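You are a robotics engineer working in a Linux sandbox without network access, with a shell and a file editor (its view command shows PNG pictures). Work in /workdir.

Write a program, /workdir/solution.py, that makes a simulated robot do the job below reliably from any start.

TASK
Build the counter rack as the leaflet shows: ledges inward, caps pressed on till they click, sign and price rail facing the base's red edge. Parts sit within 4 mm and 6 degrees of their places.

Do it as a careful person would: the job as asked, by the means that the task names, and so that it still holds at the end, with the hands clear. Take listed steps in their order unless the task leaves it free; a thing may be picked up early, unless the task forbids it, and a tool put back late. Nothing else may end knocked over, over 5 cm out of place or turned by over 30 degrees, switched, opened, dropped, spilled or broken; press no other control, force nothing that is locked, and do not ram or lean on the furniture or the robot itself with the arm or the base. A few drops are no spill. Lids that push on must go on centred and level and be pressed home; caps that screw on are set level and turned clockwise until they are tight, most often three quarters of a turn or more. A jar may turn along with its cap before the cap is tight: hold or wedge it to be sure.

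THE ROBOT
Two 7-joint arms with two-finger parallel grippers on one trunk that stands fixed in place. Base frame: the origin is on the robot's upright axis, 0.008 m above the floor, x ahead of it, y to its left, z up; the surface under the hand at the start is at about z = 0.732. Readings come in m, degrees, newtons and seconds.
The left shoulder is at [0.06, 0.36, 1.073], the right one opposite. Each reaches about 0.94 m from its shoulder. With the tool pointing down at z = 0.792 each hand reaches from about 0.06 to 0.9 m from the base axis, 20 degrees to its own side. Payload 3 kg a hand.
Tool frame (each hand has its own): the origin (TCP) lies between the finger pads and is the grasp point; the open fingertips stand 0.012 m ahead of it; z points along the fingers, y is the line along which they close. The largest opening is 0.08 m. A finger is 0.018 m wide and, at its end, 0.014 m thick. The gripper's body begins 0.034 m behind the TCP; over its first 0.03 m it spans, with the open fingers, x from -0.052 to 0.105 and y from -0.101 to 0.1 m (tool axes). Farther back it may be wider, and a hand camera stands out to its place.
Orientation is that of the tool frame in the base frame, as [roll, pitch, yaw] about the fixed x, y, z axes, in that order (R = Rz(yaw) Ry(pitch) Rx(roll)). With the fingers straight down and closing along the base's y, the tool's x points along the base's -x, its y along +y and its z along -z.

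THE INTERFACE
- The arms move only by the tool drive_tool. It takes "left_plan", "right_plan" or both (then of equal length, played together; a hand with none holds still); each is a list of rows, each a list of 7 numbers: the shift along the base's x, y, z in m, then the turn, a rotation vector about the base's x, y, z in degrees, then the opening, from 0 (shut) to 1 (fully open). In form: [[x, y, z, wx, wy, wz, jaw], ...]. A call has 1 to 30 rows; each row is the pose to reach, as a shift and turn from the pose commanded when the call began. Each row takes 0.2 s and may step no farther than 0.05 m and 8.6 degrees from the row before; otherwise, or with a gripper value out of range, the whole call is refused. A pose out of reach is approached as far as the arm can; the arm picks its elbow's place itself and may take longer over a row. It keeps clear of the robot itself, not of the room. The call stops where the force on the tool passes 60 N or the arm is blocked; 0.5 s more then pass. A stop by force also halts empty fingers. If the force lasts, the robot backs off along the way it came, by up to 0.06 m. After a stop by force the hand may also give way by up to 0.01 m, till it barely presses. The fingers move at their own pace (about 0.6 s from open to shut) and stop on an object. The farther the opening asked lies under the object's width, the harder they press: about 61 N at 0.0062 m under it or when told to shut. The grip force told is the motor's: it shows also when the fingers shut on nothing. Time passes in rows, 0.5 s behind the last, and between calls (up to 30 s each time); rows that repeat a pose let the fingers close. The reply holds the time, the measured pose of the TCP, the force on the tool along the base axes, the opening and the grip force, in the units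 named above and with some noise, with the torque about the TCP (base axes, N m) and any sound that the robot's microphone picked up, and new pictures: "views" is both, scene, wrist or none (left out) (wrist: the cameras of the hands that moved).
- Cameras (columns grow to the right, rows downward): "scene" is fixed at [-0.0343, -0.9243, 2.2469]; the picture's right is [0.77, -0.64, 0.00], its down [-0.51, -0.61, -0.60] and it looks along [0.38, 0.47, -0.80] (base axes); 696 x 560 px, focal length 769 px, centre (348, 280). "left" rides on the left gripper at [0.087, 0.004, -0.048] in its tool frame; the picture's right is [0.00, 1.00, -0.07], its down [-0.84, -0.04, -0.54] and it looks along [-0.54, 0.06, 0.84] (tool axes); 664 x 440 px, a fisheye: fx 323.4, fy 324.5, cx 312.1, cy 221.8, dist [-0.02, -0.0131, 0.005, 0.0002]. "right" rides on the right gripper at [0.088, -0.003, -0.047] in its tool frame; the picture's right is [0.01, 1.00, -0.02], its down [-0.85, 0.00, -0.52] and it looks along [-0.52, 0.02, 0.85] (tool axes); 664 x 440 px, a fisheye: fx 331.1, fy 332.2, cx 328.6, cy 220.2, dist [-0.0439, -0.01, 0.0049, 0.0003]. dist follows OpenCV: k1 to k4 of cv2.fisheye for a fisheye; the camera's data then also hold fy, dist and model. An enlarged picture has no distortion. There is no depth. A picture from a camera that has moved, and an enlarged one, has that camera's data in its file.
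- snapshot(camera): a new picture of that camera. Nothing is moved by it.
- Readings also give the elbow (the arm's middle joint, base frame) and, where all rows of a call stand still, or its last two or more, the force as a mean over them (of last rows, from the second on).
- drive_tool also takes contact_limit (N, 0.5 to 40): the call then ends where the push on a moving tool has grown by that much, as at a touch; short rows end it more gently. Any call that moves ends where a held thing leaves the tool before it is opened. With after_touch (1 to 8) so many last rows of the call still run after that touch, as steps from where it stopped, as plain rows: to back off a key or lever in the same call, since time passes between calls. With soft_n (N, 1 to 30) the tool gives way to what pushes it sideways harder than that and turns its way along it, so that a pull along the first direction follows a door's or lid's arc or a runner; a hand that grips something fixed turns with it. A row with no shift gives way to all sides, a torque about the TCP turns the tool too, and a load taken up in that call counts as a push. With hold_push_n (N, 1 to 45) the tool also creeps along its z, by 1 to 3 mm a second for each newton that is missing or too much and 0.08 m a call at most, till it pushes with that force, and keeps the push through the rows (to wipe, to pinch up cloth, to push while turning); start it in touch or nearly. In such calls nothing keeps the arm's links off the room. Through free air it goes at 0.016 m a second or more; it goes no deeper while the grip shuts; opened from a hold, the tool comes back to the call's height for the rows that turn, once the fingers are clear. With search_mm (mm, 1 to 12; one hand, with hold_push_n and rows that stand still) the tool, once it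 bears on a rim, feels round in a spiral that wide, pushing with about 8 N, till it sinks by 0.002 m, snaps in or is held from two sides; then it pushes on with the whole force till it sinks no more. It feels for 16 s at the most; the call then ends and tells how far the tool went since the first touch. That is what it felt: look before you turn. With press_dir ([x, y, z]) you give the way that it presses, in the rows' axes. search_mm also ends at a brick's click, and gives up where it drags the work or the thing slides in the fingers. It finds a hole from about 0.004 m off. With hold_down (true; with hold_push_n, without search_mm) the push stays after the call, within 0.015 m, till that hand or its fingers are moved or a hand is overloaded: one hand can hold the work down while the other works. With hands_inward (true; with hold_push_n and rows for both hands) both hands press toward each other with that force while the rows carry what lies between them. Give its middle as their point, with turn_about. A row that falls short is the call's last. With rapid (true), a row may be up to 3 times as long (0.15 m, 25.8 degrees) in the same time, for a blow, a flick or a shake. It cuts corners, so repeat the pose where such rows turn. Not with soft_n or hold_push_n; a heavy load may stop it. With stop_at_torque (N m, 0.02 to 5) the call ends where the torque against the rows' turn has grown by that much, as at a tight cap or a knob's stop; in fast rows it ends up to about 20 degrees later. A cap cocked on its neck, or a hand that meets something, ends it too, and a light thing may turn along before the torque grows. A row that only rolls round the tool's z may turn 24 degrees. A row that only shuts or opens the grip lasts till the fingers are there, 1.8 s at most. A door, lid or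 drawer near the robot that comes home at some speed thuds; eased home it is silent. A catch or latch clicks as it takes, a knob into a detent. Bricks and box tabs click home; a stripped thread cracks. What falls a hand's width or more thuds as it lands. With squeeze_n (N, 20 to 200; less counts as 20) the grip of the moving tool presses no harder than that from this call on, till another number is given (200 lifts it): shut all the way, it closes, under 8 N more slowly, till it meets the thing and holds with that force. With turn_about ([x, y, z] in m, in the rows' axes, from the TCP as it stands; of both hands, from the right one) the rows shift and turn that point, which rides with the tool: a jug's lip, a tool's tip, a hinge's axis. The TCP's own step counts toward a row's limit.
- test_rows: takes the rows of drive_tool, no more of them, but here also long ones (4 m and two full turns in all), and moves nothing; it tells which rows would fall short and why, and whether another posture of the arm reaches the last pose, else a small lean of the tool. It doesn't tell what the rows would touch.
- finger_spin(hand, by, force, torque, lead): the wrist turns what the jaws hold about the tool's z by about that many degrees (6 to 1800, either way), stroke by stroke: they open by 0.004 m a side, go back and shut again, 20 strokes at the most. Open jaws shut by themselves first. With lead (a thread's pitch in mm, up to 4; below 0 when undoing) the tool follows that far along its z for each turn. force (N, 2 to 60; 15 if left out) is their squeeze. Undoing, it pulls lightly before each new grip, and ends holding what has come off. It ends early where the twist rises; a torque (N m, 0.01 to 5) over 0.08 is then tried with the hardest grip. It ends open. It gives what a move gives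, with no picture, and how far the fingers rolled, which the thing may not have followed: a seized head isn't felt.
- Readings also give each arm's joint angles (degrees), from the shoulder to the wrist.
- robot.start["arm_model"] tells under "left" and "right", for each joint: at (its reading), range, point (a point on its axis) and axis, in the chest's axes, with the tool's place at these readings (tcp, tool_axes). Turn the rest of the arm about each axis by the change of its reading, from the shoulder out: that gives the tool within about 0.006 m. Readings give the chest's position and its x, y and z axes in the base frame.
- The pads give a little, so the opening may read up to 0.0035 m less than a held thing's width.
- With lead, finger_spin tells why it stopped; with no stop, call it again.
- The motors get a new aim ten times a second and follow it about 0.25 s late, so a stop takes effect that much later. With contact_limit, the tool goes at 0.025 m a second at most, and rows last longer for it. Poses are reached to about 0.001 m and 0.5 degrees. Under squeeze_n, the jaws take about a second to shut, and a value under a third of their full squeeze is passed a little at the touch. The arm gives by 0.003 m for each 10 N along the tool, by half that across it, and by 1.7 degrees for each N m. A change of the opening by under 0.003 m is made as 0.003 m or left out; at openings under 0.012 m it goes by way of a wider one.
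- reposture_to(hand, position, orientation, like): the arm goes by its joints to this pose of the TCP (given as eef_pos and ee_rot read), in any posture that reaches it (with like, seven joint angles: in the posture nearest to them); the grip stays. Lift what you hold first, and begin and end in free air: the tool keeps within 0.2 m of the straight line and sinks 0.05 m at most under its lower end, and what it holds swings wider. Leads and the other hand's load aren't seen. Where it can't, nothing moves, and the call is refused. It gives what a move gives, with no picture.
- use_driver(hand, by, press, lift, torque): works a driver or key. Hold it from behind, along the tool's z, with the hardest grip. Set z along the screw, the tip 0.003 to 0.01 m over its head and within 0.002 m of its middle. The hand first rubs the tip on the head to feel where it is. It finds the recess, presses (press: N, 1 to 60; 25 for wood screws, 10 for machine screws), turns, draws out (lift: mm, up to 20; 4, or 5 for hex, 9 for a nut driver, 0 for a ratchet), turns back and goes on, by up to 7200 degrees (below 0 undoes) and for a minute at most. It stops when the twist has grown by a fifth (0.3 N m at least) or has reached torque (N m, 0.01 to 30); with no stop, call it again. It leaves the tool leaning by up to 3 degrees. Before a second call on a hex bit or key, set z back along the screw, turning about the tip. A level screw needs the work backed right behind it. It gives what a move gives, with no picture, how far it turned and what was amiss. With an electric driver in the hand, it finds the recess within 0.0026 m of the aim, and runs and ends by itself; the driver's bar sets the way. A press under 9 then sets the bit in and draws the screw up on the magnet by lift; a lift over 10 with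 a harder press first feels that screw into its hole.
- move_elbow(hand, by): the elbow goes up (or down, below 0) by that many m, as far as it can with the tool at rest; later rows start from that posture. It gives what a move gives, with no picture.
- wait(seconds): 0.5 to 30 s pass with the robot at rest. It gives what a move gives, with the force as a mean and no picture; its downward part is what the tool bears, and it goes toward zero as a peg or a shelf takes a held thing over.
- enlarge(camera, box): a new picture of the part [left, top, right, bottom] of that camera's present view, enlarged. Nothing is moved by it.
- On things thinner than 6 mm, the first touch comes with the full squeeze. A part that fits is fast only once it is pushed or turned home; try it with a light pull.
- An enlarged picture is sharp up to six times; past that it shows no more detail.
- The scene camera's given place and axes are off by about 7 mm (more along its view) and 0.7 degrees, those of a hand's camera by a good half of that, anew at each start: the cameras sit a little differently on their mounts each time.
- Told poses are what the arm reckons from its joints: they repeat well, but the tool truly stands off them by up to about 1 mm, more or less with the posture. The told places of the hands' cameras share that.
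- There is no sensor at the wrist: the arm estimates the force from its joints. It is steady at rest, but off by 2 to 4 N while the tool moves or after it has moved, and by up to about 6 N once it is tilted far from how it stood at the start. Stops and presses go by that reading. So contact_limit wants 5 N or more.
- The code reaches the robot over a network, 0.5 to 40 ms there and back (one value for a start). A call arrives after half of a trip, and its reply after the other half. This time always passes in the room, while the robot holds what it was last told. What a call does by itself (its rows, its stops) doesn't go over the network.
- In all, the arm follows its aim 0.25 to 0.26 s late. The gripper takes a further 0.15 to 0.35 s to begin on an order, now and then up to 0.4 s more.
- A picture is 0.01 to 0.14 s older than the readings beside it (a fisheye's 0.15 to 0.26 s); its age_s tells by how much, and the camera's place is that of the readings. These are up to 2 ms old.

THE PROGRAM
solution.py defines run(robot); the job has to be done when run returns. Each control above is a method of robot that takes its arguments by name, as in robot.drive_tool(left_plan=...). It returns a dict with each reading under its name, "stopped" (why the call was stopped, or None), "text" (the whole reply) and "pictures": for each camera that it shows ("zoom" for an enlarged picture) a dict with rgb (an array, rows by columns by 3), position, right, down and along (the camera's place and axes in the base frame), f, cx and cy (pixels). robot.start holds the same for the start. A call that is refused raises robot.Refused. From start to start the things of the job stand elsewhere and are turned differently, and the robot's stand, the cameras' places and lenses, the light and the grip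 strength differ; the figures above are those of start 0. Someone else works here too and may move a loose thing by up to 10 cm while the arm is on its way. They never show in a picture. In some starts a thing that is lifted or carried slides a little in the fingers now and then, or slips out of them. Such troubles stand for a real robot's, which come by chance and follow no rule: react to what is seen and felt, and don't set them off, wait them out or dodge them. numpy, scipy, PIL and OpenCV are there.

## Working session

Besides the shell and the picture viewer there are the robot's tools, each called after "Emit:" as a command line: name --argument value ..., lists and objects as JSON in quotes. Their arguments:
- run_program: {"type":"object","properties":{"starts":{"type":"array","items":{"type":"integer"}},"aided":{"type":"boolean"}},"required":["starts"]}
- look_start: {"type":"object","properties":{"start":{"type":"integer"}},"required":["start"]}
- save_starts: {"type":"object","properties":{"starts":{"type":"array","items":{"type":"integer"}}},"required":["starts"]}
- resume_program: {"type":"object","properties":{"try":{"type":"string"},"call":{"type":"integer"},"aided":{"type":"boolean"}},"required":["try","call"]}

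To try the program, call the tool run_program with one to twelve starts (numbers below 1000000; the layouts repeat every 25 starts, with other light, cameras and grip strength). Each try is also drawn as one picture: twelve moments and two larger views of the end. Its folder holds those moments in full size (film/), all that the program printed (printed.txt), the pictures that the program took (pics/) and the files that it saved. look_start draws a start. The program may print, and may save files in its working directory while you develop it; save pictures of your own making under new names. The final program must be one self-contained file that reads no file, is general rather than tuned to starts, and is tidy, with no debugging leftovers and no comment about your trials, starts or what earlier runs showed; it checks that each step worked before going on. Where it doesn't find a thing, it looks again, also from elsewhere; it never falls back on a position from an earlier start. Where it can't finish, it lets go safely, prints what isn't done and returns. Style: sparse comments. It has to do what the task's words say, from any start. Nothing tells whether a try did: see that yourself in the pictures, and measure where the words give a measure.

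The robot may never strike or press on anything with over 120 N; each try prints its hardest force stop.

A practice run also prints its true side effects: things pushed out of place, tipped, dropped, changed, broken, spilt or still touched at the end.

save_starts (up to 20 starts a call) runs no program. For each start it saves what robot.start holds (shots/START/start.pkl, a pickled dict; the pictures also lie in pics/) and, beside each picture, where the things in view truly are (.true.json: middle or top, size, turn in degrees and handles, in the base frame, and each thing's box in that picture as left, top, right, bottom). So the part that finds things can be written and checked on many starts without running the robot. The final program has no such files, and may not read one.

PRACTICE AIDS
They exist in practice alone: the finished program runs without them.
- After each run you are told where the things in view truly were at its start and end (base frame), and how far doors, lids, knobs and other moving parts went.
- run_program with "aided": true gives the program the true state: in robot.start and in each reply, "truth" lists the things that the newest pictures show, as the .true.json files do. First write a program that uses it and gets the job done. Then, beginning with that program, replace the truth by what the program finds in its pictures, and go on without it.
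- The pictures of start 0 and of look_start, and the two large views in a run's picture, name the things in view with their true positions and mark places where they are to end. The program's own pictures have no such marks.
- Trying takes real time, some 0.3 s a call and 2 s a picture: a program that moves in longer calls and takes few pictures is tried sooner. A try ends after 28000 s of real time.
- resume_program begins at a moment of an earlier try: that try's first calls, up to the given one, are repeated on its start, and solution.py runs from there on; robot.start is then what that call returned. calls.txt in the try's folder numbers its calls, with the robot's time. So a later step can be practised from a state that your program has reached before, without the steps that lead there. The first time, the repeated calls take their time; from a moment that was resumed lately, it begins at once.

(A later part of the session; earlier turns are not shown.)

```bash
cd /workdir && cat src/a_core.py src/b_fit.py
```

```text
"""Builds the counter rack: posts, two tiers of beams and boards, caps, price rail and sign."""
import functools
import itertools
import re
from collections import defaultdict, namedtuple

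import cv2
import numpy as np
from numpy.linalg import inv
from scipy import ndimage
from scipy.optimize import linear_sum_assignment
from scipy.sparse.csgraph import dijkstra
from scipy.spatial import ConvexHull, KDTree
from scipy.spatial.transform import Rotation

MM = 1e-3
HANDS = ("left", "right")
EX, EY, EZ = np.eye(3)


class Trouble(Exception):
    """A step did not work."""


# ---------------------------------------------------------------- poses

def pose(rot=None, at=(0, 0, 0)):
    T = np.eye(4)
    if rot is not None:
        T[:3, :3] = rot
    T[:3, 3] = at
    return T


def shift(x=0.0, y=0.0, z=0.0):
    return pose(at=(x, y, z))


def turn(axis, degrees):
    return pose(Rotation.from_rotvec(np.asarray(axis) * np.radians(degrees)).as_matrix())


def twist(v):
    """Pose from a shift (m) and a rotation vector (rad)."""
    return pose(cv2.Rodrigues(np.array(v[3:6], float))[0], v[:3])


def apply(T, points):
    return np.asarray(points) @ T[:3, :3].T + T[:3, 3]


def rotvec(R):
    return Rotation.from_matrix(R).as_rotvec()


def apart(A, B):
    """Distance (m) and angle (degrees) between two poses."""
    cos = (np.trace(A[:3, :3].T @ B[:3, :3]) - 1) / 2
    return np.linalg.norm(A[:3, 3] - B[:3, 3]), np.degrees(np.arccos(np.clip(cos, -1, 1)))


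def yaw_of(T):
    return np.degrees(np.arctan2(T[1, 0], T[0, 0]))


def tilt_of(T):
    return np.degrees(np.arccos(np.clip(T[2, 2], -1, 1)))


def upright(x, y, z, yaw):
    return shift(x, y, z) @ turn(EZ, yaw)


def raised(T, by):
    return shift(z=by) @ T


def wrap(angle, period=360):
    return (angle + period / 2) % period - period / 2


def first(items):
    return items[0]


def unit(v):
    return v / np.maximum(np.linalg.norm(v, axis=-1, keepdims=True), 1e-12)


# ---------------------------------------------------------------- cameras

def sample(image, uv):
    """Bilinear lookup of any array of pixel positions."""
    flat = np.asarray(uv, np.float32).reshape(-1, 2)
    n = len(flat)
    flat = np.concatenate([flat, np.zeros((1024 - n % 1024, 2), np.float32)]).reshape(-1, 1024, 2)
    out = cv2.remap(image, flat, None, cv2.INTER_LINEAR, borderMode=cv2.BORDER_REPLICATE)
    return out.reshape((-1,) + image.shape[2:])[:n].reshape(uv.shape[:-1] + image.shape[2:])


class View:
    """A picture with its camera, and the state of the hand that carried the camera."""

    def __init__(self, picture, hand=None, tool=None, width=0.08, screws=np.zeros((7, 6))):
        self.rgb = np.ascontiguousarray(picture["rgb"])
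        axes = np.stack([picture[k] for k in ("right", "down", "along")], axis=1)
        u, _, vt = np.linalg.svd(axes)
        self.told = pose(u @ vt, picture["position"])
        self.f = np.array([picture["f"], picture.get("fy", picture["f"])])
        self.c = np.array([picture["cx"], picture["cy"]]) - 0.25
        self.dist = picture["dist"] if picture.get("model") == "fisheye" else None
        self.size = np.array(self.rgb.shape[1::-1])
        self.hand, self.tool, self.width, self.screws = hand, tool, width, screws
        self.cache, self.blockers = {}, []
        self.correct(np.eye(4))

    def correct(self, mount, offsets=np.zeros(7)):
        self.pose = twist(offsets @ self.screws) @ self.told @ mount
        self.eye = self.pose[:3, 3]

    def project(self, points):
        p = (np.asarray(points) - self.eye) @ self.pose[:3, :3]
        if self.dist is None:
            return p[..., :2] / np.maximum(p[..., 2:], 1e-4) * self.f + self.c
        r = np.maximum(np.linalg.norm(p[..., :2], axis=-1, keepdims=True), 1e-9)
        return p[..., :2] / r * self._bend(np.arctan2(r, p[..., 2:])) * self.f + self.c

    def _bend(self, angle):
        return angle * np.polyval([*self.dist[::-1], 1], np.minimum(angle, 1.5) ** 2)

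    def rays(self, uv):
        q = (np.asarray(uv, float) - self.c) / self.f
        if self.dist is not None:
            r = np.maximum(np.linalg.norm(q, axis=-1, keepdims=True), 1e-9)
            angles = np.linspace(0, 1.4, 1400)
            q = q / r * np.tan(np.interp(r, self._bend(angles), angles))
        return unit(np.concatenate([q, np.ones_like(q[..., :1])], axis=-1)) @ self.pose[:3, :3].T

    def on_level(self, uv, z):
        d = self.rays(uv)
        return self.eye + d * (z - self.eye[2]) / np.minimum(d[..., 2:], -1e-3)

    def inside(self, uv, margin=3):
        ok = np.all((uv > margin) & (uv < self.size - 1 - margin), axis=-1)
        if self.dist is not None:
            ok &= np.linalg.norm((uv - self.c) / self.f, axis=-1) < 0.95
        return ok


class Chart:
    """A level grid, x along its rows and y along its columns, to lay pictures out on."""

    def __init__(self, low, high, step):
        self.low, self.step = np.array(low[:2], float), step
        self.shape = tuple(np.ceil((np.array(high[:2]) - self.low) / step).astype(int))
        self.xy = self.place(np.stack(np.indices(self.shape)[::-1], axis=-1))

    def place(self, uv):
        return self.low + np.asarray(uv)[..., ::-1] * self.step

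    def pixel(self, xy):
        return ((np.asarray(xy)[..., :2] - self.low) / self.step)[..., ::-1]

    def draw(self, view, z, image=None):
        """The picture as if all it shows lay at height z, and where it is valid."""
        lens = np.array([[view.f[0], 0, view.c[0]], [0, view.f[1], view.c[1]], [0, 0, 1]])
        H = lens @ view.pose[:3, :3].T @ np.column_stack([self.step * EY, self.step * EX, (*self.low, z) - view.eye])

        def warp(image, H):
            return cv2.warpPerspective(image, H, self.shape[::-1], flags=cv2.INTER_LINEAR | cv2.WARP_INVERSE_MAP)

        valid = warp(clear_part(view), np.diag([0.25, 0.25, 1]) @ H) == 255
        valid &= np.arange(self.shape[0])[:, None] * H[2, 1] + H[2, 2] > -np.arange(self.shape[1]) * H[2, 0]
        return warp(view.rgb if image is None else image, H), valid


def behind_hand(view, points):
    """Which points the camera's own gripper hides."""
    if view.tool is None:
        return np.zeros(points.shape[:-1], bool)
    to_tool = inv(view.tool)
    eye = apply(to_tool, view.eye)
    d = (apply(to_tool, points) - eye).astype(np.float32)
    d[np.abs(d) < 1e-7] = 1e-7
    w = view.width / 2
    boxes = [((-0.03, -0.105, -0.1), (0.023, 0.105, -0.033))]
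    for side in (-1, 1):
        boxes.append(((-0.0105, side * (w - 0.0015), -0.012), (0.0105, side * (w + 0.017), 0.0135)))
        boxes.append(((-0.013, side * (w + 0.004), -0.04), (0.013, side * (w + 0.03), -0.004)))
    hidden = np.zeros(points.shape[:-1], bool)
    for a, b in boxes:
        ta, tb = np.float32(a - eye) / d, np.float32(b - eye) / d
        enter, leave = np.minimum(ta, tb).max(-1), np.maximum(ta, tb).min(-1)
        hidden |= (enter < leave) & (enter < 1) & (leave > 0)
    return hidden


def clear_part(view):
    """Where the gripper leaves the picture free, at a quarter of its size."""
    if "clear" not in view.cache:
        uv = 4 * np.stack(np.indices(view.size[::-1] // 4)[::-1], axis=-1)
        clear = view.inside(uv, 0) & ~behind_hand(view, view.eye + view.rays(uv))
        view.cache["clear"] = clear.astype(np.uint8) * 255
    return view.cache["clear"]


def log_colour(rgb):
    """Redness, blueness and brightness, each as a logarithm."""
    r, g, b = np.moveaxis(np.log(np.asarray(rgb, np.float32) + 12), -1, 0)
    return np.stack([r - g, b - g, (r + g + b) / 3], axis=-1)


def wood_colour(colours):
    warm = colours[(colours[..., 0] - colours[..., 1] > 0.28) & (colours[..., 0] > 0.02)]
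    return np.median(warm if len(warm) > 100 else colours.reshape(-1, 3), axis=0)


# ---------------------------------------------------------------- shapes

def box(x, y, z, bevel=0.0):
    """Corners of a box; a single number is a half size about zero."""
    spans = np.array([(-k, k) if np.isscalar(k) else k for k in (x, y, z)], float)
    signs = np.array(list(itertools.product((-1, 1), repeat=3)))
    corners = spans.mean(1) + signs * np.abs(spans[:, 1] - spans[:, 0]) / 2
    if not bevel:
        return corners
    return np.concatenate([corners - signs * bevel * (1 - axis) for axis in np.eye(3)])


def prism(outline, span, axis):
    """Corners of an outline drawn out along an axis."""
    return np.concatenate([np.insert(np.array(outline, float), axis, k, axis=1) for k in span])


def drum(radius, span, axis):
    return prism([radius * turn(EZ, angle)[:2, 0] for angle in range(15, 360, 30)], span, axis)


def skin(corners):
    """Points spread over a convex piece's surface."""
    spacing = np.clip(np.median(np.ptp(corners, axis=0)) / 12, 3.5 * MM, 10 * MM)
    points = []
    for triangle in corners[ConvexHull(corners).simplices]:
        n = int(min(np.linalg.norm(np.ptp(triangle, axis=0)) / spacing * 2, 150)) + 1
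        i, j = np.triu_indices(n + 1)
        points.append(np.stack([i, j - i, n - j], axis=1) @ triangle / n)
    points = np.concatenate(points)
    middle, size = corners.mean(0), np.ptp(corners, axis=0)
    points = points[np.argsort(-(((points - middle) / size) ** 4).sum(1))]
    return points[np.unique(np.floor((points - middle) / spacing), axis=0, return_index=True)[1]]


class Kind:
    """Convex pieces, given in mm. The first piece has the tint and is the one searched for."""

    def __init__(self, name, pieces, tint=None, turns=(0,), print_at=None):
        self.name, self.pieces, self.tint, self.print_at = name, [piece * MM for piece in pieces], tint, print_at
        self.symmetries = [turn(EZ, angle) for angle in turns]
        self.corners = np.concatenate(self.pieces)
        ends, sides, widths, planes, masses, offset = [], [], [], [], [], 0
        for piece in self.pieces:
            hull = ConvexHull(piece)
            planes.append(np.unique(hull.equations.round(7) + 0.0, axis=0))
            masses.append(hull.volume)
            for a, neighbours in enumerate(hull.neighbors):
                for k, b in enumerate(neighbours):
                    normals = hull.equations[[a, b], :3]
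                    if a < b and normals[0] @ normals[1] < 0.999:
                        pair = np.delete(hull.simplices[a], k)
                        rest = piece - piece[pair[0]]
                        away = np.linalg.norm(np.cross(rest, unit(rest[pair[1]])), axis=1)
                        widths.append([away[np.abs(rest @ n) < 1e-6].max() for n in normals])
                        ends.append(offset + pair)
                        sides.append(normals)
            offset += len(piece)
        self.planes = np.concatenate(planes).astype(np.float32)
        self.starts = np.cumsum([0] + [len(p) for p in planes[:-1]])
        self.low, self.high = self.corners.min(0), self.corners.max(0)
        self.centre = np.average([piece.mean(0) for piece in self.pieces], 0, masses)
        self.length = np.eye(3)[np.argmax(np.ptp(self.pieces[0], axis=0))]
        self.radius = np.linalg.norm(self.corners - self.centre, axis=1).max()
        self.skin = np.concatenate([skin(piece) for piece in self.pieces])
        middles, (a, b) = self.corners[np.array(ends)].mean(1), np.swapaxes(sides, 0, 1) * 0.1 * MM
        rooted = self.gaps(middles + a + b) < 0
        real = rooted | (np.minimum(self.gaps(middles + a - b), self.gaps(middles - a + b)) > 0)
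        self.ends, self.sides, self.widths, self.rooted = (np.array(k)[real] for k in (ends, sides, widths, rooted))

    def gaps(self, points):
        """At least how far each point is outside the shape."""
        heights = self.planes[:, :3] @ np.float32(points).T + self.planes[:, 3:]
        return np.min([part.max(0) for part in np.split(heights, self.starts[1:])], axis=0)

    def resting_poses(self):
        """The ways it can lie on a level top, its first piece centred on the origin and drawn out along x."""
        planes = np.unique(ConvexHull(self.corners).equations.round(6) + 0.0, axis=0)
        normals, depths = planes[:, :3], -planes[:, :3] @ self.centre - planes[:, 3]
        length, poses = self.length, []
        for k in np.argsort(normals[:, 2]):
            y = unit(np.cross(-normals[k], length if abs(normals[k] @ length) < 0.7 else np.roll(length, 1)))
            T = pose(np.array([np.cross(y, -normals[k]), y, -normals[k]]))
            tipped = normals[k] + 0.14 * np.vstack([T[:2, :3], -T[:2, :3]])
            if not poses or np.all(np.argmax(tipped @ normals.T / depths, axis=1) == k):
                main = apply(T, self.pieces[0])
                poses.append(shift(*-(main.min(0) + main.max(0))[:2] / 2, -apply(T, self.corners)[:, 2].min()) @ T)
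        return poses

    def hides(self, eye, points, grow=0.0):
        """Which of the points the shape hides from the eye."""
        d = (points - eye).astype(np.float32)
        result = np.zeros(len(d), bool)
        d[d == 0] = 1e-9
        a, b = (self.low - abs(grow) - eye) / d, (self.high + abs(grow) - eye) / d
        near = np.minimum(a, b).max(1) < np.maximum(a, b).min(1)
        if near.any():
            slope = d[near] @ self.planes[:, :3].T
            slope[slope == 0] = 1e-12
            t = np.float32(grow - self.planes[:, :3] @ eye - self.planes[:, 3]) / slope
            enter = np.maximum.reduceat(np.where(slope < 0, t, 0), self.starts, axis=1)
            leave = np.minimum.reduceat(np.where(slope > 0, t, np.inf), self.starts, axis=1)
            result[near] = (enter < np.minimum(leave, 1)).any(1)
        return result


def base_pieces():
    wall = np.array([(half, side * half, z) for side in (-1, 1)
                     for half, z in ((13.3, 12), (13.3, 42), (11.2, 42), (9.25, 39.5), (9.25, 12))])
    return [box((-96, -86.5), 140, (0, 14.3), 1.2), box(95, 140, (0, 12), 1.5),
            *(apply(upright(70 * i, 115 * j, 0, yaw), wall) for i, j in CORNERS for yaw in QUARTERS)]


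def post_pieces():
    pockets = []
    for z in TIERS:
        pockets.append(box((8, 19), 5.3, (z - 3, z)))
        for side in (-1, 1):
            outline = ((5.3, 0), (5.3, 14.5), (4.7, 14.5), (2.8, 11), (2.8, 0))
            pockets.append(prism([(side * y, z + up) for y, up in outline], (8, 19), 0))
    shaft = np.concatenate([box(9, 9, (0, 172.5)), box(7.7, 7.7, (1, 173.8))])
    return [shaft, *pockets, *(apply(turn(EZ, 90), piece) for piece in pockets)]


def beam_pieces(half):
    return [box(half, 2.5, (0, 24), 0.75), box(half - 16, (1.5, 13.5), (0, 2.8))]


def channel_pieces(half):
    return [box(half, 5.8, (13, 16)), box(half, (2.8, 5.8), (0, 13)), box(half, (-5.8, -2.8), (0, 13))]


def hand_pieces(camera):
    """The gripper without its fingers, in the tool's frame, with its camera on a rod."""
    cube = apply(pose(camera[:3, :3], camera[:3, 3] / MM), box(12, 13, (-27, -1)))
    rod = np.concatenate([box(2.2, 6, 2.2) + end for end in ((28, 0, -95), cube.mean(0))])
    return [np.concatenate([box(20, 101, (-35, -34)), box(29, 101, (-106, -95))]), box((-52, -20), 30, (-85, -45.5)),
            cube, rod, drum(47, (-300, -106), 2), box((0, 62), (-62, 0), (-150, -112), 8)]


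CORNERS = ((-1, -1), (1, -1), (1, 1), (-1, 1))
QUARTERS = (0, 90, 180, 270)
TIERS = (48, 138)
BASE = Kind("base", base_pieces(), "red")
POST = Kind("post", post_pieces(), "pale")
LONG = Kind("long beam", beam_pieces(105), "blue")
SHORT = Kind("short beam", beam_pieces(60), "orange")
BOARD = Kind("board", [prism([(i * x, j * y) for i, j in CORNERS for x, y in ((108.5, 54.5), (99.5, 63.5))], (0, 5), 2),
                       box(6, 40, (1, 35), 1)], "brown", (0, 180))
CAP = Kind("cap", [np.concatenate([box(11.6, 11.6, (0, 14.3)), box(9.9, 9.9, (1, 16))])], "black", QUARTERS)
RAIL = Kind("price rail", [box(80, (-5.8, -0.8), (16, 26)), *channel_pieces(80), box(78, (-6, -5.5), (2, 24))],
            "green", print_at=13)
SIGN = Kind("sign", [box(85, 2, (16, 66)), *channel_pieces(70)], "yellow", print_at=41)
LEAFLET = Kind("leaflet", [box((0, 6), 210, (0, 400))])
POST_STAND = Kind("post stand", [box(52, 52, (0, 12))])
POST_CUP = Kind("post stand", [box(14, 14, (-1, 22))])
SIGN_STAND = Kind("sign stand", [box(106, 26, (-18, -10)), box(89, 2.5, (-10, 13))])
# The arm's last links about their common joint, grown a little for the sway of the elbow.
WRIST = Kind("wrist", [np.concatenate([drum(60, (-66, 54), 1), box((0, 88), 48, (-85, 50))])])
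FOREARM = Kind("forearm", [np.concatenate([drum(66, (-66, 136), 1), drum(68, (260, 380), 2), box(40, (0, 122), (0, 150))])])
FINGER = Kind("finger", [prism([(0, 12), (14, 12), (15, -2), (0, -2)], (-9, 9), 0),
                         prism([(0, -2), (15, -2), (25, -20), (25, -36), (0, -36)], (-10.5, 10.5), 0)])


class Thing:
    def __init__(self, kind, at, scale=1.0):
        self.kind, self.pose, self.scale = kind, at, scale
        self.lost = False

    def world(self, points):
        return apply(self.pose, np.asarray(points) * self.scale)

    def local(self, points):
        return apply(inv(self.pose), points) / self.scale

    def hides(self, eye, points, grow=0.0):
        return self.kind.hides(self.local(eye), self.local(points), grow)

    def moved(self, at):
        return Thing(self.kind, at, self.scale)

    def turned(self, axis, degrees):
        """The thing turned about one of its own axes through the middle of its first piece."""
        middle = pose(at=self.kind.pieces[0].mean(0) * self.scale)
        return self.moved(self.pose @ middle @ turn(axis, degrees) @ inv(middle))

    def frame(self, x=0.0, y=0.0, z=0.0, yaw=0.0):
        """A pose on the thing, given in the mm of its kind."""
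        return self.pose @ upright(*np.array([x, y, z]) * MM * self.scale, yaw)

    @property
    def centre(self):
        return self.world(self.kind.centre)

    @property
    def radius(self):
        return self.kind.radius * np.max(self.scale)

    @property
    def corners(self):
        return self.world(self.kind.corners)


# ---------------------------------------------------------------- fitting shapes to pictures

def in_sight(view, points, others=(), grow=0.3 * MM):
    seen = view.inside(view.project(points), 6)
    seen[seen] = ~behind_hand(view, points[seen])
    rays = unit(points - view.eye)
    for other in [*others, *view.blockers]:
        toward = other.centre - view.eye
        close = seen & ((rays @ toward) ** 2 > toward @ toward - (other.radius + 2 * grow) ** 2)
        if close.any():
            seen[close] = ~other.hides(view.eye, points[close], grow)
    return seen


class Marks:
    """Points on those edges of a thing that a view should show."""

    def __init__(self, view, thing, others=(), spacing=7, narrowest=0):
        self.view, kind = view, thing.kind
        eye = thing.local(view.eye)
        a, b = kind.corners[kind.ends.T]
        facing = np.einsum("nkj,nj->nk", kind.sides, unit(eye - (a + b) / 2))
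        reach = np.maximum(np.minimum(*(np.linalg.norm(k - eye, axis=1) for k in (a, b))), 0.05)
        pixels = np.linalg.norm(np.cross(b - a, unit(eye - (a + b) / 2)), axis=1) / reach * view.f[0]
        crease = (kind.widths * facing).min(1) / reach * view.f[0] > narrowest
        count = np.where(crease | (facing.prod(1) < 0), np.round(pixels / spacing), 0).astype(int)
        edge = np.repeat(np.arange(len(a)), count)
        part = (np.arange(len(edge)) - np.repeat(np.cumsum(count) - count, count) + 0.5) / count[edge]
        local = a[edge] + (b - a)[edge] * part[:, None]
        points = thing.world(local)
        keep = in_sight(view, points, [other for other in others if other is not thing])
        keep[keep] = ~thing.hides(view.eye, points[keep], -0.05 * MM)
        self.edge, self.part, self.local, points = edge[keep], part[keep], local[keep], points[keep]
        self.uv = view.project(points)
        self.along = unit(view.project(thing.world(self.local + unit(b - a)[self.edge] * 1e-4)) - self.uv)
        self.across = self.along[:, ::-1] * (1, -1)
        self.depth = np.linalg.norm(points - view.eye, axis=1)
        self.step = ((facing.min(1) < 0) & ~kind.rooted)[self.edge]

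    def search(self, reach):
        """Finds up to three likely places of each edge in the picture, with their worth."""
        steps = np.arange(-2 * reach - 2, 2 * reach + 3) / 2
        line = self.uv[:, None] + self.across[:, None] * steps[:, None]
        colours = sum(sample(toned(self.view), line + k * self.along[:, None]) / 400 for k in (-2.1, -0.7, 0.7, 2.1))
        slope = np.linalg.norm(colours[:, 2:] - colours[:, :-2], axis=2)
        before, here, after = slope[:, :-2], slope[:, 1:-1], slope[:, 2:]
        worth = np.where((here > before) & (here >= after), np.maximum(here - 1.5, 0) / (here + 8), 0)
        worth[~self.step] *= 0.5
        fine = (after - before) / np.maximum(2 * (2 * here - before - after), 1e-6)
        offsets = (np.arange(here.shape[1]) + np.clip(fine, -1, 1)) / 2 - reach
        best = np.argsort(-worth * (1 - 0.3 * np.abs(offsets) / reach), axis=1)[:, :3]
        self.worth, self.offsets = (np.take_along_axis(k, best, axis=1) for k in (worth, offsets))
        return self

    def shifts(self, points):
        return ((self.view.project(points) - self.uv) * self.across).sum(1)


def toned(view):
    """The picture with even grain in darks and lights, in hundredths."""
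    if "toned" not in view.cache:
        view.cache["toned"] = np.uint16(cv2.GaussianBlur(2200 * np.sqrt(view.rgb.astype(np.float32) + 10), (0, 0), 0.7))
    return view.cache["toned"]


def settle(marks, shifts, x, spread, widths):
    """Robust Gauss-Newton steps toward the found edges; widths are in pixels, from coarse to fine."""
    worth, offsets = (np.concatenate([getattr(m, k) for m in marks]) for k in ("worth", "offsets"))
    start, base = x.copy(), shifts(x)
    slopes = np.stack([(shifts(x + 1e-5 * d) - base) / 1e-5 for d in np.eye(len(x))], axis=1)
    for width in widths:
        miss = offsets - (base + slopes @ (x - start))[:, None]
        pull = worth ** 2 * np.exp(-0.5 * (miss / width[:, None]) ** 2)
        weight = pull / (pull.sum(1, keepdims=True) + 0.004) * worth / (2.5 * width[:, None]) ** 2
        stiffness = slopes.T @ (slopes * weight.sum(1, keepdims=True)) + np.diag(spread ** -2.0)
        x = x + np.linalg.solve(stiffness, slopes.T @ (weight * miss).sum(1) - x / spread ** 2)
    return x


def fit(views, things, arrange, spread, others=(), slack=4 * MM):
    """Tunes the numbers that `arrange` turns into the things' poses, until their edges match the views."""
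    spread = np.array(spread, float)
    x = np.zeros(len(spread))
    scene = list(dict.fromkeys([*things, *others]))
    for stage in [slack * 0.5 ** k for k in range(6) if slack * 0.5 ** k > 1.2 * MM] + [0.8 * MM, 0.4 * MM]:
        arrange(x)
        pairs = [(t, Marks(v, t, scene, narrowest=4 * (stage < MM))) for v in views for t in things]
        pairs = [(t, m) for t, m in pairs if len(m.uv)]
        if not pairs:
            break
        sizes = [np.maximum(stage * m.view.f[0] / m.depth, 1.6) for _, m in pairs]
        marks = [m.search(int(min(np.median(size) + 2, 60))) for (_, m), size in zip(pairs, sizes)]

        def shifts(x):
            arrange(x)
            return np.concatenate([m.shifts(t.world(m.local)) for t, m in pairs])

        x = settle(marks, shifts, x, spread, [np.concatenate(sizes) * k for k in np.geomspace(0.7, 0.25, 8)])
    arrange(x)


def edges_found(views, things, others=(), within=0.5 * MM):
    """How much of the things' edges the views bear out, and how much they should."""
    total = count = 0
    for view, thing in itertools.product(views, things):
        m = Marks(view, thing, others)
        if m.step.any():
            size = np.maximum(within * view.f[0] / m.depth, 1.0)
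            m.search(int(np.median(size) + 2))
            found = (np.minimum(m.worth / 0.25, 1) * np.exp(-0.5 * (m.offsets / size[:, None]) ** 4)).max(1)
            weight = m.step / np.bincount(m.edge)[m.edge] ** 0.6
            total, count = total + found @ weight, count + weight.sum()
    return total, count


def support(views, things, others=()):
    """How well the views bear out the things' edges (0 to 1)."""
    total, count = edges_found(views, things, others)
    return total / (count + 0.5)


LEVEL = (10, 10, 0, 0, 0, 10)


def fit_together(views, things, freedom, others, slack, about):
    """Fits things as one body and returns its motion; freedom is the likely mm and degrees on the axes of `about`."""
    spread = np.array(freedom) * ([MM] * 3 + [np.radians(1)] * 3)
    free = np.flatnonzero(spread)
    poses = [thing.pose for thing in things]

    def arrange(x):
        motion = about @ twist(x @ np.eye(6)[free]) @ inv(about)
        for thing, T in zip(things, poses):
            thing.pose = motion @ T

    fit(views, things, arrange, spread[free], others, slack)
    return things[0].pose @ inv(poses[0])


def fit_pose(views, thing, freedom=LEVEL, others=(), slack=4 * MM, about=None):
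    fit_together(views, [thing], freedom, others, slack, pose(at=thing.centre) if about is None else about)
```

```bash
cd /workdir && cat src/c_find.py src/c_fine.py src/c_hunt.py
```

```text
# ---------------------------------------------------------------- finding things

def ramp(value, none, full):
    return np.clip((value - none) / (full - none), 0, 1)


def tint_map(view, tint):
    """How well each pixel has the tint, from 0 to 255."""
    if tint not in view.cache:
        colour = log_colour(cv2.GaussianBlur(view.rgb, (0, 0), 0.7))
        red, blue, light = np.moveaxis(colour, -1, 0)
        wood = wood_colour(colour[::6, ::6])
        neutral = ramp(np.abs(red), 0.35, 0.2) * ramp(np.abs(blue), 0.45, 0.28)
        view.cache[tint] = np.uint8(255 * {
            "red": lambda: ramp(red, 0.55, 0.8) * ramp(blue / (np.abs(red) + 0.01), -0.75, -0.5),
            "orange": lambda: ramp(red - wood[0], 0.12, 0.3) * ramp(blue, -0.5, -0.8),
            "yellow": lambda: ramp(blue - max(wood[1], -1.2), -0.2, -0.55) * ramp(red, 0.7, 0.5),
            "green": lambda: ramp(red, -0.15, -0.5) * ramp(blue, 0.1, -0.1),
            "blue": lambda: ramp(blue - red, 0.2, 0.55) * ramp(blue, 0.05, 0.2),
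            "black": lambda: neutral * ramp(light - wood[2], -0.25, -0.55),
            "pale": lambda: neutral * ramp(light - wood[2], -0.4, -0.05),
            "brown": lambda: ramp(red - blue, 0.2, 0.35) * ramp(red - blue, 1.9, 1.6),
        }[tint]())
        if tint in ("green", "yellow"):
            view.cache[tint] = cv2.dilate(view.cache[tint], np.ones((int(view.f[0] / 200) * 2 + 1,) * 2))
    return view.cache[tint]


def tint_field(chart, views, z, tint):
    """The share of the views that show the tint at each place of a level."""
    laid = [chart.draw(view, z, tint_map(view, tint)) for view in views]
    return sum(image * valid / 255 for image, valid in laid) / np.maximum(sum(valid * 1.0 for _, valid in laid), 1)


def edge_field(chart, views, z):
    """Edges that the views agree on at a level, as complex numbers with twice their normal's angle."""
    total, count = 0, 0
    for view in views:
        sigma = 0.4 * chart.step * view.f[0] / max(view.eye[2] - z, 0.1)
        image, valid = chart.draw(view, z, cv2.GaussianBlur(toned(view) / np.float32(100), (0, 0), sigma))
        dx, dy = cv2.Sobel(image, -1, 0, 1), cv2.Sobel(image, -1, 1, 0)
        edges = ((dx + 1j * dy) ** 2).sum(-1)
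        valid = ndimage.binary_erosion(valid)
        total, count = total + valid * edges / (np.abs(edges) + 90 ** 2), count + valid * 1.0
    return ndimage.gaussian_filter(total / np.maximum(count, min(len(views), 2)), 0.6)


def rectangles(chart, views, z, size, tint, count):
    """The likeliest places of a level rectangle with this tint: score and pose."""
    member, edges = tint_field(chart, views, z, tint), edge_field(chart, views, z)
    if min(size) > 0.04:
        member = member * ramp(ndimage.uniform_filter(np.abs(edges), 5), 0.2, 0.0)
    half = np.array(size) / 2
    spread = [np.linspace(-k, k, int(np.clip(k / (4 * MM), 1, 7)) * 2 + 1)[1::2] for k in half]
    core = np.array(list(itertools.product(spread[0], spread[1][::3])))
    sides = [[(k, side * half[1]) for k in spread[0]] for side in (-1, 1)]
    sides += [[(side * half[0], k) for k in spread[1]] for side in (-1, 1)]
    weights = np.repeat(np.sqrt(half) * (-1, 1), 2) / (2 * np.sqrt(half).sum())
    cells = np.argwhere(ndimage.maximum_filter(member, 3 + int(min(half) / chart.step)) > 0.35)
    cells = cells[(cells % (1 + (min(size) > 0.04)) == 0).all(1)]
    score, best = np.zeros(len(cells)), np.zeros(len(cells))

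    def read(field, points, angle):
        offsets = np.round(np.array(points) @ turn(EZ, angle)[:2, :2].T / chart.step).astype(int)
        return field.take((cells @ (chart.shape[1], 1))[:, None] + offsets @ (chart.shape[1], 1), mode="clip").mean(1)

    for angle in np.arange(0, 180, np.degrees(1.5 * chart.step / max(half))):
        outline = sum(w * read(edges, side, angle) for w, side in zip(weights, sides))
        value = (0.1 + (outline * np.exp(-2j * np.radians(angle))).real) * read(member, core, angle) ** 2
        best[value > score], score = angle, np.maximum(score, value)
    found = []
    while len(found) < count and score.max(initial=0) > 0.03:
        k = np.argmax(score)
        T = upright(*chart.place(cells[k, ::-1]), 0, best[k])
        found.append((score[k], T))
        score[np.all(np.abs((cells - cells[k]) * chart.step @ T[:2, :2]) < half + 6 * MM, axis=1)] = 0
    return found


def faces_right(views, thing, others=()):
    """Above 0 if the views show print on the thing's front and none on its back."""
    if thing.kind.print_at is None:
        return 1.0
    line = thing.world(np.linspace((-60, -2, thing.kind.print_at), (60, -2, thing.kind.print_at), 80) * MM)
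    votes = 0.0
    for view in views:
        seen = in_sight(view, line, [other for other in others if other is not thing])
        front = unit(line[40] - view.eye) @ thing.pose[:3, 1]
        if seen.sum() > 40 and abs(front) > 0.25:
            shade = np.log(sample(view.rgb, view.project(line[seen]))[:, 1] + 12.0)
            votes += front * (1 if np.median(np.abs(shade[2:] - shade[:-2])) > 0.05 else -1)
    return votes


def best_views(views, thing, others=(), count=5):
    """The views that show most of the thing."""
    points = thing.world(thing.kind.skin[::len(thing.kind.skin) // 40])
    others = [other for other in others if other is not thing]
    worth = [in_sight(v, points, others).mean() ** 2 * v.f[0] / np.linalg.norm(v.eye - thing.centre) for v in views]
    return [views[k] for k in np.argsort(worth)[::-1][:count] if worth[k] > 0]


def overlap(a, b):
    if np.linalg.norm(a.centre - b.centre) > a.radius + b.radius:
        return False
    return (b.kind.gaps(b.local(a.world(a.kind.skin))) < 1.5 * MM).mean() > 0.25


def best_fit(views, guesses, freedom=LEVEL, others=(), slack=4 * MM, about=None):
    """Fits each guess; returns the support of the one with most evidence for it, and that one."""
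    for guess in guesses:
        fit_pose(views, guess, freedom, others, slack, about)
    total, count = np.transpose([edges_found(views, [guess], others) for guess in guesses])
    k = np.argmax(total - 0.55 * count)
    return total[k] / (count[k] + 0.5), guesses[k]


def locate(chart, views, kind, scale, level, count=1, others=(), lying=False, least=0.55):
    """Up to `count` things of a kind that stand on a level, or that lie on it in any way."""
    places = []
    for rest in kind.resting_poses()[:None if lying else 1]:
        main = apply(rest, kind.pieces[0]) * scale
        size, rest = np.ptp(main, axis=0)[:2], pose(rest[:3, :3], rest[:3, 3] * scale + level * EZ)
        yaws = QUARTERS[::1 if np.ptp(size) < MM else 2]
        yaws = yaws[:len(yaws) // len(kind.symmetries)] if abs(rest[2, 2]) > 0.99 else yaws
        places += [(score, T, [turn(EZ, yaw) @ rest for yaw in yaws])
                   for score, T in rectangles(chart, views, level + main[:, 2].max(), size, kind.tint, count + 20)]
    found, tries = [], 0
    for _, T, rests in sorted(places, key=lambda k: -k[0]):
        known = [*others, *found]
        guesses = [Thing(kind, T @ rest, scale) for rest in rests]
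        if any(overlap(guesses[0], other) for other in known):
            continue
        near = best_views(views, guesses[0], known)
        guesses = [guess for guess in guesses if faces_right(views, guess, known) >= 0] or guesses
        jogged = [guess.moved(T @ shift(x * MM, y * MM) @ inv(T) @ guess.pose) for guess in guesses
                  for x, y in ((7, 0), (-7, 0), (0, 4), (0, -4))]
        worth, thing = best_fit(near, guesses, others=known)
        if worth < 0.75:
            worth, thing = best_fit(near, [thing, *jogged], others=known)
        thing.score = worth
        if worth > least and not any(overlap(thing, other) for other in known):
            found.append(thing)
        else: print('rejected',kind.name,round(worth,2),T[:2,3])
        tries += 1
        if len(found) == count or tries > count + 5:
            break
    return found


def size_up(views, base, level):
    """Fits the base's place and the scale that all parts share."""
    for slack in (10 * MM, 2 * MM):
        T, scale = upright(*base.pose[:2, 3], level, yaw_of(base.pose)), base.scale

        def arrange(x):
            base.pose, base.scale = T @ twist([x[0], x[1], 0, 0, 0, x[2]]), scale + x[3]

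        fit(best_views(views, base, count=8), [base], arrange, (0.01, 0.01, 0.1, 0.05), slack=slack)


def find_leaflet(views, base):
    """The leaflet's board behind the base, from the near edge of its paper."""
    level = base.pose[2, 3]
    chart = Chart((base.corners[:, 0].max() + 0.01, -0.6), (1.15, 0.6), 2 * MM)
    paper = ndimage.binary_closing(tint_field(chart, views, level + 8 * MM, "pale") > 0.55, iterations=2)
    labels, _ = ndimage.label(ndimage.binary_opening(paper, iterations=2))
    patch = chart.xy[labels == 1 + np.argmax(np.bincount(labels.ravel(), minlength=2)[1:])]
    if len(patch) < 1500:
        return []
    outline = cv2.approxPolyDP(cv2.convexHull(np.float32(patch)), 5 * MM, True)[:, 0]
    edge = max(outline - np.roll(outline, -1, 0), key=lambda d: d[1])
    frame = upright(0, 0, level, np.degrees(np.arctan2(-edge[0], edge[1])))
    x, y = (patch @ frame[:2, :2]).T
    y = y[x < x.min() + 0.03]
    foot = frame @ shift(x.min() - 4 * MM, (y.min() + y.max()) / 2)
    return [Thing(LEAFLET, foot @ turn(EY, 20), np.array([1, np.ptp(y) / 0.41, 1]))]


def find_bench(views, level, things):
    """The bench top with its near, left and right sides."""
    chart = Chart((0.36, -0.9), (0.85, 0.9), 3 * MM)
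    edges = edge_field(chart, views, level)
    used = np.concatenate([thing.corners[:, :2] for thing in things])

    def side(yaw):
        normal = turn(EZ, yaw)[:2, 0]
        start = (used @ normal).max() + 3 * MM
        bins = np.clip((chart.xy @ normal - start) / chart.step + 1, 0, 130).astype(int)
        strength = ndimage.mean((edges * np.exp(-2j * np.radians(yaw))).real, bins, np.arange(1, bins.max() - 1))
        strength[np.bincount(bins.ravel())[1:-2] < 120] = 0
        return strength.max(), [*normal, start + chart.step * np.argmax(strength > 0.75 * strength.max())]

    yaw = max(np.arange(168, 192, 0.4), key=lambda yaw: side(yaw)[0])
    return Bench(level, [side(yaw + k)[1] for k in (0, 90, -90)])


# ---------------------------------------------------------------- calibration

def wooden(view, image):
    """Where a laid-out picture has the colour of the bench."""
    wood = wood_colour(log_colour(view.rgb[::6, ::6]))
    colour = log_colour(cv2.GaussianBlur(image, (0, 0), 1.5))
    return np.all(np.abs(colour - wood) < (0.18, 0.18 + 0.3 * abs(wood[1]), 0.8), axis=-1)


def grain(chart, view, z, things):
    """The bench's grain at even contrast, and where it shows."""
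    image, valid = chart.draw(view, z)
    valid = np.uint8(valid & wooden(view, image))
    for thing in things:
        rays = thing.corners - view.eye
        shadow = view.eye + rays * (z - view.eye[2]) / np.minimum(rays[:, 2:], -0.02)
        cv2.fillConvexPoly(valid, cv2.convexHull(np.int32(chart.pixel(shadow))), 0)
    valid = np.float32(cv2.erode(valid, np.ones((11, 11), np.uint8)))

    def blur(a, sigma):
        return cv2.GaussianBlur(a * valid, (0, 0), sigma) / (cv2.GaussianBlur(valid, (0, 0), sigma) + 1e-4)

    grey = np.log(np.float32(image) @ np.float32([0.3, 0.5, 0.2]) + 10)
    fine = blur(grey, 1.0) - blur(grey, 4)
    return np.int8(np.clip(25 * valid * fine / np.sqrt(blur(fine ** 2, 7) + 1e-5), -127, 127).round()), valid > 0


def match_grain(chart, a, b, reach, half=20):
    """Patches of one laid-out picture found in another: both places and a weight matrix."""
    image_a, image_b = np.float32(a[0]), np.float32(b[0])
    both = cv2.blur(np.float32(a[1] & b[1]), (2 * half + 1,) * 2)
    r = half + reach
    found = []
    for v, u in itertools.product(*(range(r, n - r, 3 * half // 2) for n in chart.shape)):
        if both[v, u] < 0.7:
            continue
        patch = image_a[v - half:v + half + 1, u - half:u + half + 1]
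        score = cv2.matchTemplate(image_b[v - r:v + r + 1, u - r:u + r + 1], patch, cv2.TM_CCOEFF_NORMED)
        _, best, _, (i, j) = cv2.minMaxLoc(score)
        if best < 0.65 or not (0 < i < 2 * reach and 0 < j < 2 * reach):
            continue
        s = score[j - 1:j + 2, i - 1:i + 2].astype(float)
        cross = (s[2, 2] + s[0, 0] - s[0, 2] - s[2, 0]) / 4
        curve = -np.array([[s[1, 0] + s[1, 2] - 2 * best, cross], [cross, s[0, 1] + s[2, 1] - 2 * best]])
        values, axes = np.linalg.eigh(curve)
        if values[0] < 0.002:
            continue
        fine = np.linalg.solve(curve, [(s[1, 2] - s[1, 0]) / 2, (s[2, 1] - s[0, 1]) / 2])
        weight = (axes * np.minimum(values / 0.15, 1) ** 0.6).T[:, ::-1]
        found.append((chart.place([(u, v), fine + (u + i - reach, v + j - reach)]), weight))
    return found


class Calibration:
    """Camera mounts, joint offsets and bench height that make the bench's grain agree between views."""

    PRIOR = np.tile([4 * MM] * 3 + [np.radians(0.4)] * 3 + [np.radians(0.035)] * 7, len(HANDS))

    def __init__(self, level):
        self.values = np.append(0 * self.PRIOR, level)

    @property
    def level(self):
        return self.values[-1]

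    def errors(self, hand):
        own = self.values[:-1].reshape(len(HANDS), -1)[HANDS.index(hand)]
        return twist(own[:6]), own[6:]

    def improve(self, views, chart, reach, spread, things=()):
        laid = [grain(chart, view, self.level, things) for view in views]
        found = [(pair, *match) for pair in itertools.combinations(range(len(views)), 2)
                 for match in match_grain(chart, laid[pair[0]], laid[pair[1]], reach)]
        if len(found) < 10 * len(views):
            raise Trouble("the bench shows too little grain to check the cameras by")
        seen_by, places, weights = (np.array(k) for k in zip(*found))
        cameras = np.array([view.pose for view in views])[seen_by]
        rays = np.insert(places, 2, self.level, 2) - cameras[..., :3, 3]
        rays = np.einsum("nkji,nkj->nki", cameras[..., :3, :3], rays)
        known = len(self.values)
        prior = np.concatenate([self.PRIOR, [1], np.tile([0.15 * MM] * 3 + [4e-4] * 3, len(views))])
        x = np.append(self.values, np.zeros(6 * len(views)))
        for width in spread * np.array([20, 10, 6, 3, 2, 1.5, 1, 1, 1]):
            twists = np.zeros((len(views), len(x), 6))
            for k, view in enumerate(views):
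                axes, row = view.pose[:3, :3].T, 13 * HANDS.index(view.hand)
                own = np.block([[axes, 0 * axes], [np.cross(view.eye, axes), axes]])
                twists[k, row:row + 13] = np.vstack([own, view.screws])
                twists[k, known + 6 * k:known + 6 * k + 6] = own
            twists[:, known - 1, 2] = -1
            cameras = np.array([view.pose for view in views])[seen_by]
            d, eyes = np.einsum("nkij,nkj->nki", cameras[..., :3, :3], rays), cameras[..., :3, 3]
            spots = eyes + d * (self.level - eyes[..., 2:]) / d[..., 2:]
            miss = np.einsum("nij,nj->ni", weights, spots[:, 0, :2] - spots[:, 1, :2])
            slopes = np.zeros((len(miss), 2, len(views), 6))
            for k, sign in enumerate((1, -1)):
                along = np.concatenate([weights, -weights @ (d[:, k, :2] / d[:, k, 2:])[..., None]], axis=2)
                slopes[np.arange(len(miss)), :, seen_by[:, k]] = sign * np.dstack(
                    [along, np.cross(spots[:, k, None], along)])
            trust = np.repeat(1 / (width + (miss ** 2).sum(1) / (4 * width)), 2)
            slopes = trust[:, None] * slopes.reshape(len(trust), -1) @ np.concatenate(twists, axis=1).T
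            x -= np.linalg.solve(slopes.T @ slopes + np.diag(prior ** -2),
                                 slopes.T @ (trust * miss.ravel()) + x / prior ** 2)
            self.values = x[:known]
            for view, own in zip(views, x[known:].reshape(-1, 6)):
                mount, offsets = self.errors(view.hand)
                view.correct(mount @ twist(own), offsets)


# ---------------------------------------------------------------- finding things that lie anyhow

class Palette:
    """The colours that the things, the bench and the room beyond it have in this light."""

    SHRINK = 3

    def __init__(self, views, things, bench):
        self.bench, samples = bench, defaultdict(list)
        self.woods = {hand: np.median([wood_colour(log_colour(v.rgb[::6, ::6])) for v in views if v.hand == hand], axis=0)
                      for hand in HANDS}
        for view in views:
            colours, layers = self.colours(view), self.layers(view, things)
            tops = np.max(list(layers.values()), axis=0)
            for name, layer in layers.items():
                samples[name].append(colours[ndimage.binary_erosion(layer == tops)])
        samples = {name: np.concatenate(found) for name, found in samples.items()}
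        self.trees = {name: KDTree(found[::len(found) // 600 + 1]) for name, found in samples.items()}

    def colours(self, view):
        small = cv2.resize(view.rgb, None, fx=1 / self.SHRINK, fy=1 / self.SHRINK, interpolation=cv2.INTER_AREA)
        return (log_colour(small) - self.woods[view.hand]) / (0.04, 0.05, 0.4)

    def layers(self, view, things):
        """For each kind, a shrunk picture of how high it stands where it should show."""
        shape = np.int32(np.round(view.size[::-1] / self.SHRINK))
        ground = view.on_level(self.SHRINK * np.stack(np.indices(shape)[::-1], axis=-1) + 1, self.bench.level)
        on_bench = (self.bench.margin(ground) > 6 * MM) & (ground[..., 0] < 1.05)
        layers = defaultdict(lambda: np.zeros(shape), bench=on_bench * MM, room=~on_bench * MM)
        pieces = [(thing.kind.name, thing.world(piece)) for thing in things for piece in thing.kind.pieces]
        for name, piece in sorted(pieces, key=lambda k: k[1][:, 2].max()):
            if np.any((piece - view.eye) @ view.pose[:3, 2] > 0.01):
                uv = np.clip((view.project(piece) - 1) / self.SHRINK, -1e4, 1e4)
                cv2.fillConvexPoly(layers[name], cv2.convexHull(np.int32(uv.round())), piece[:, 2].max())
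        return layers

    def likeness(self, name, colours):
        return (self.trees[name].query(colours, [4], eps=0.3, distance_upper_bound=9)[0][..., 0] + 0.4) ** -3

    def votes(self, view, kind, things):
        """For each pixel: whether it looks more like the kind than like what should show there, and that one's height."""
        colours, layers = self.colours(view), self.layers(view, things)
        tops = np.max(list(layers.values()), axis=0)
        wanted, expected = self.likeness(kind.name, colours), np.full(tops.shape, 0.008)
        for name, layer in layers.items():
            near = ndimage.binary_dilation(layer, iterations=2)
            expected[near] = np.maximum(expected[near], self.likeness(name, colours[near]))
        return cv2.resize(np.float32(np.dstack([(wanted - expected) / (wanted + expected), tops])), view.size)


class Haze:
    """How much the views speak for a thing of a kind, besides the known ones, at each point over the bench."""

    def __init__(self, palette, chart, views, kind, known):
        self.step, self.low = chart.step, np.append(chart.low, palette.bench.level - chart.step)
        levels = self.low[2] + np.arange(0, 0.27, chart.step)
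        total, count = np.zeros((2, len(levels), *chart.shape), np.float32)
        for view in views:
            votes = palette.votes(view, kind, known)
            for k, z in enumerate(levels):
                laid, valid = chart.draw(view, z, votes)
                vote, top = laid[..., 0], laid[..., 1]
                valid &= (vote > 0) | (top < z)
                total[k] += valid * np.minimum(vote, 2 * vote)
                count[k] += valid
        inner = np.moveaxis((total - 1) / (count + 1), 0, 2)[1:-1, 1:-1, 1:-1]
        self.field = np.pad(inner, 1, constant_values=-2)

    def at(self, points):
        cells = np.clip(np.rint((points - self.low) / self.step).astype(int), 0, np.array(self.field.shape) - 1)
        return self.field[cells[..., 0], cells[..., 1], cells[..., 2]]

    def guesses(self, kind, scale, count):
        """Unlike poses in which the thing lies deepest in the haze, found by trial and error."""
        dice = np.random.default_rng(0)
        points = 0.95 * scale * (dice.choice(kind.skin, 70) - kind.centre)
        cells = np.argwhere(self.field > min(0.5 * self.field.max(), self.field.max() - 0.1))
        places = self.low + self.step * dice.choice(cells, (250, 1))
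        attitudes = np.tile(np.eye(3), (250, 1, 1, 1))
        for spread in np.geomspace(2, 0.03, 22):
            turns = Rotation.from_rotvec(spread * dice.normal(size=(30, 3)) * dice.random((30, 3))).as_matrix()
            shifts = dice.normal(size=(30, 3)) * dice.random((30, 1)) * (2 * MM + 0.3 * min(spread, 0.5) * kind.radius)
            places = np.hstack([places, places + shifts])
            attitudes = np.hstack([attitudes, attitudes @ turns])
            worth = self.at(places[:, :, None] + points @ attitudes.swapaxes(2, 3)).mean(2)
            best = np.arange(len(worth))[:, None], worth.argmax(1)[:, None]
            places, attitudes = places[best], attitudes[best]
        found = []
        for k in np.argsort(-worth.max(1)):
            guess = Thing(kind, pose(attitudes[k, 0], places[k, 0]) @ pose(at=-scale * kind.centre), scale)
            guess.score=worth[k].max()
            if len(found) < count and all(np.abs(guess.corners - other.corners).max() > 0.012 for other in found):
                found.append(guess)
        return found


def lookalikes(thing):
    """The poses in which the thing fills much the same space."""
    if thing.kind is CAP:
        return [thing.turned(EX, roll) for roll in QUARTERS] + [thing.turned(EY, pitch) for pitch in (90, 270)]
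    yaws = QUARTERS if thing.kind is POST else (0, 180)
    return [thing.turned(EX, roll).turned(EZ, yaw) for roll in (0, 180) for yaw in yaws]


ANYHOW = (5, 5, 5, 15, 15, 15)


def hunt(haze, views, kind, scale, known):
    """The likeliest pose of a thing in the haze, and how well the views bear out its edges."""
    guesses = haze.guesses(kind, scale, 8)
    views = best_views(views, guesses[0], known)
    _, best = best_fit(views, guesses, ANYHOW, known, 6 * MM)
    rolled = [best.turned(kind.length, roll) for roll in (-40, -20, 20, 40)]
    slid = [best.moved(best.pose @ pose(at=by * MM * kind.length)) for by in (-14, -7, 7, 14)]
    _, best = best_fit(views, [*lookalikes(best), *rolled, *slid], ANYHOW, known)
    guesses = lookalikes(best)
    return best_fit(views, [guess for guess in guesses if faces_right(views, guess, known) >= 0] or guesses, ANYHOW, known)
```

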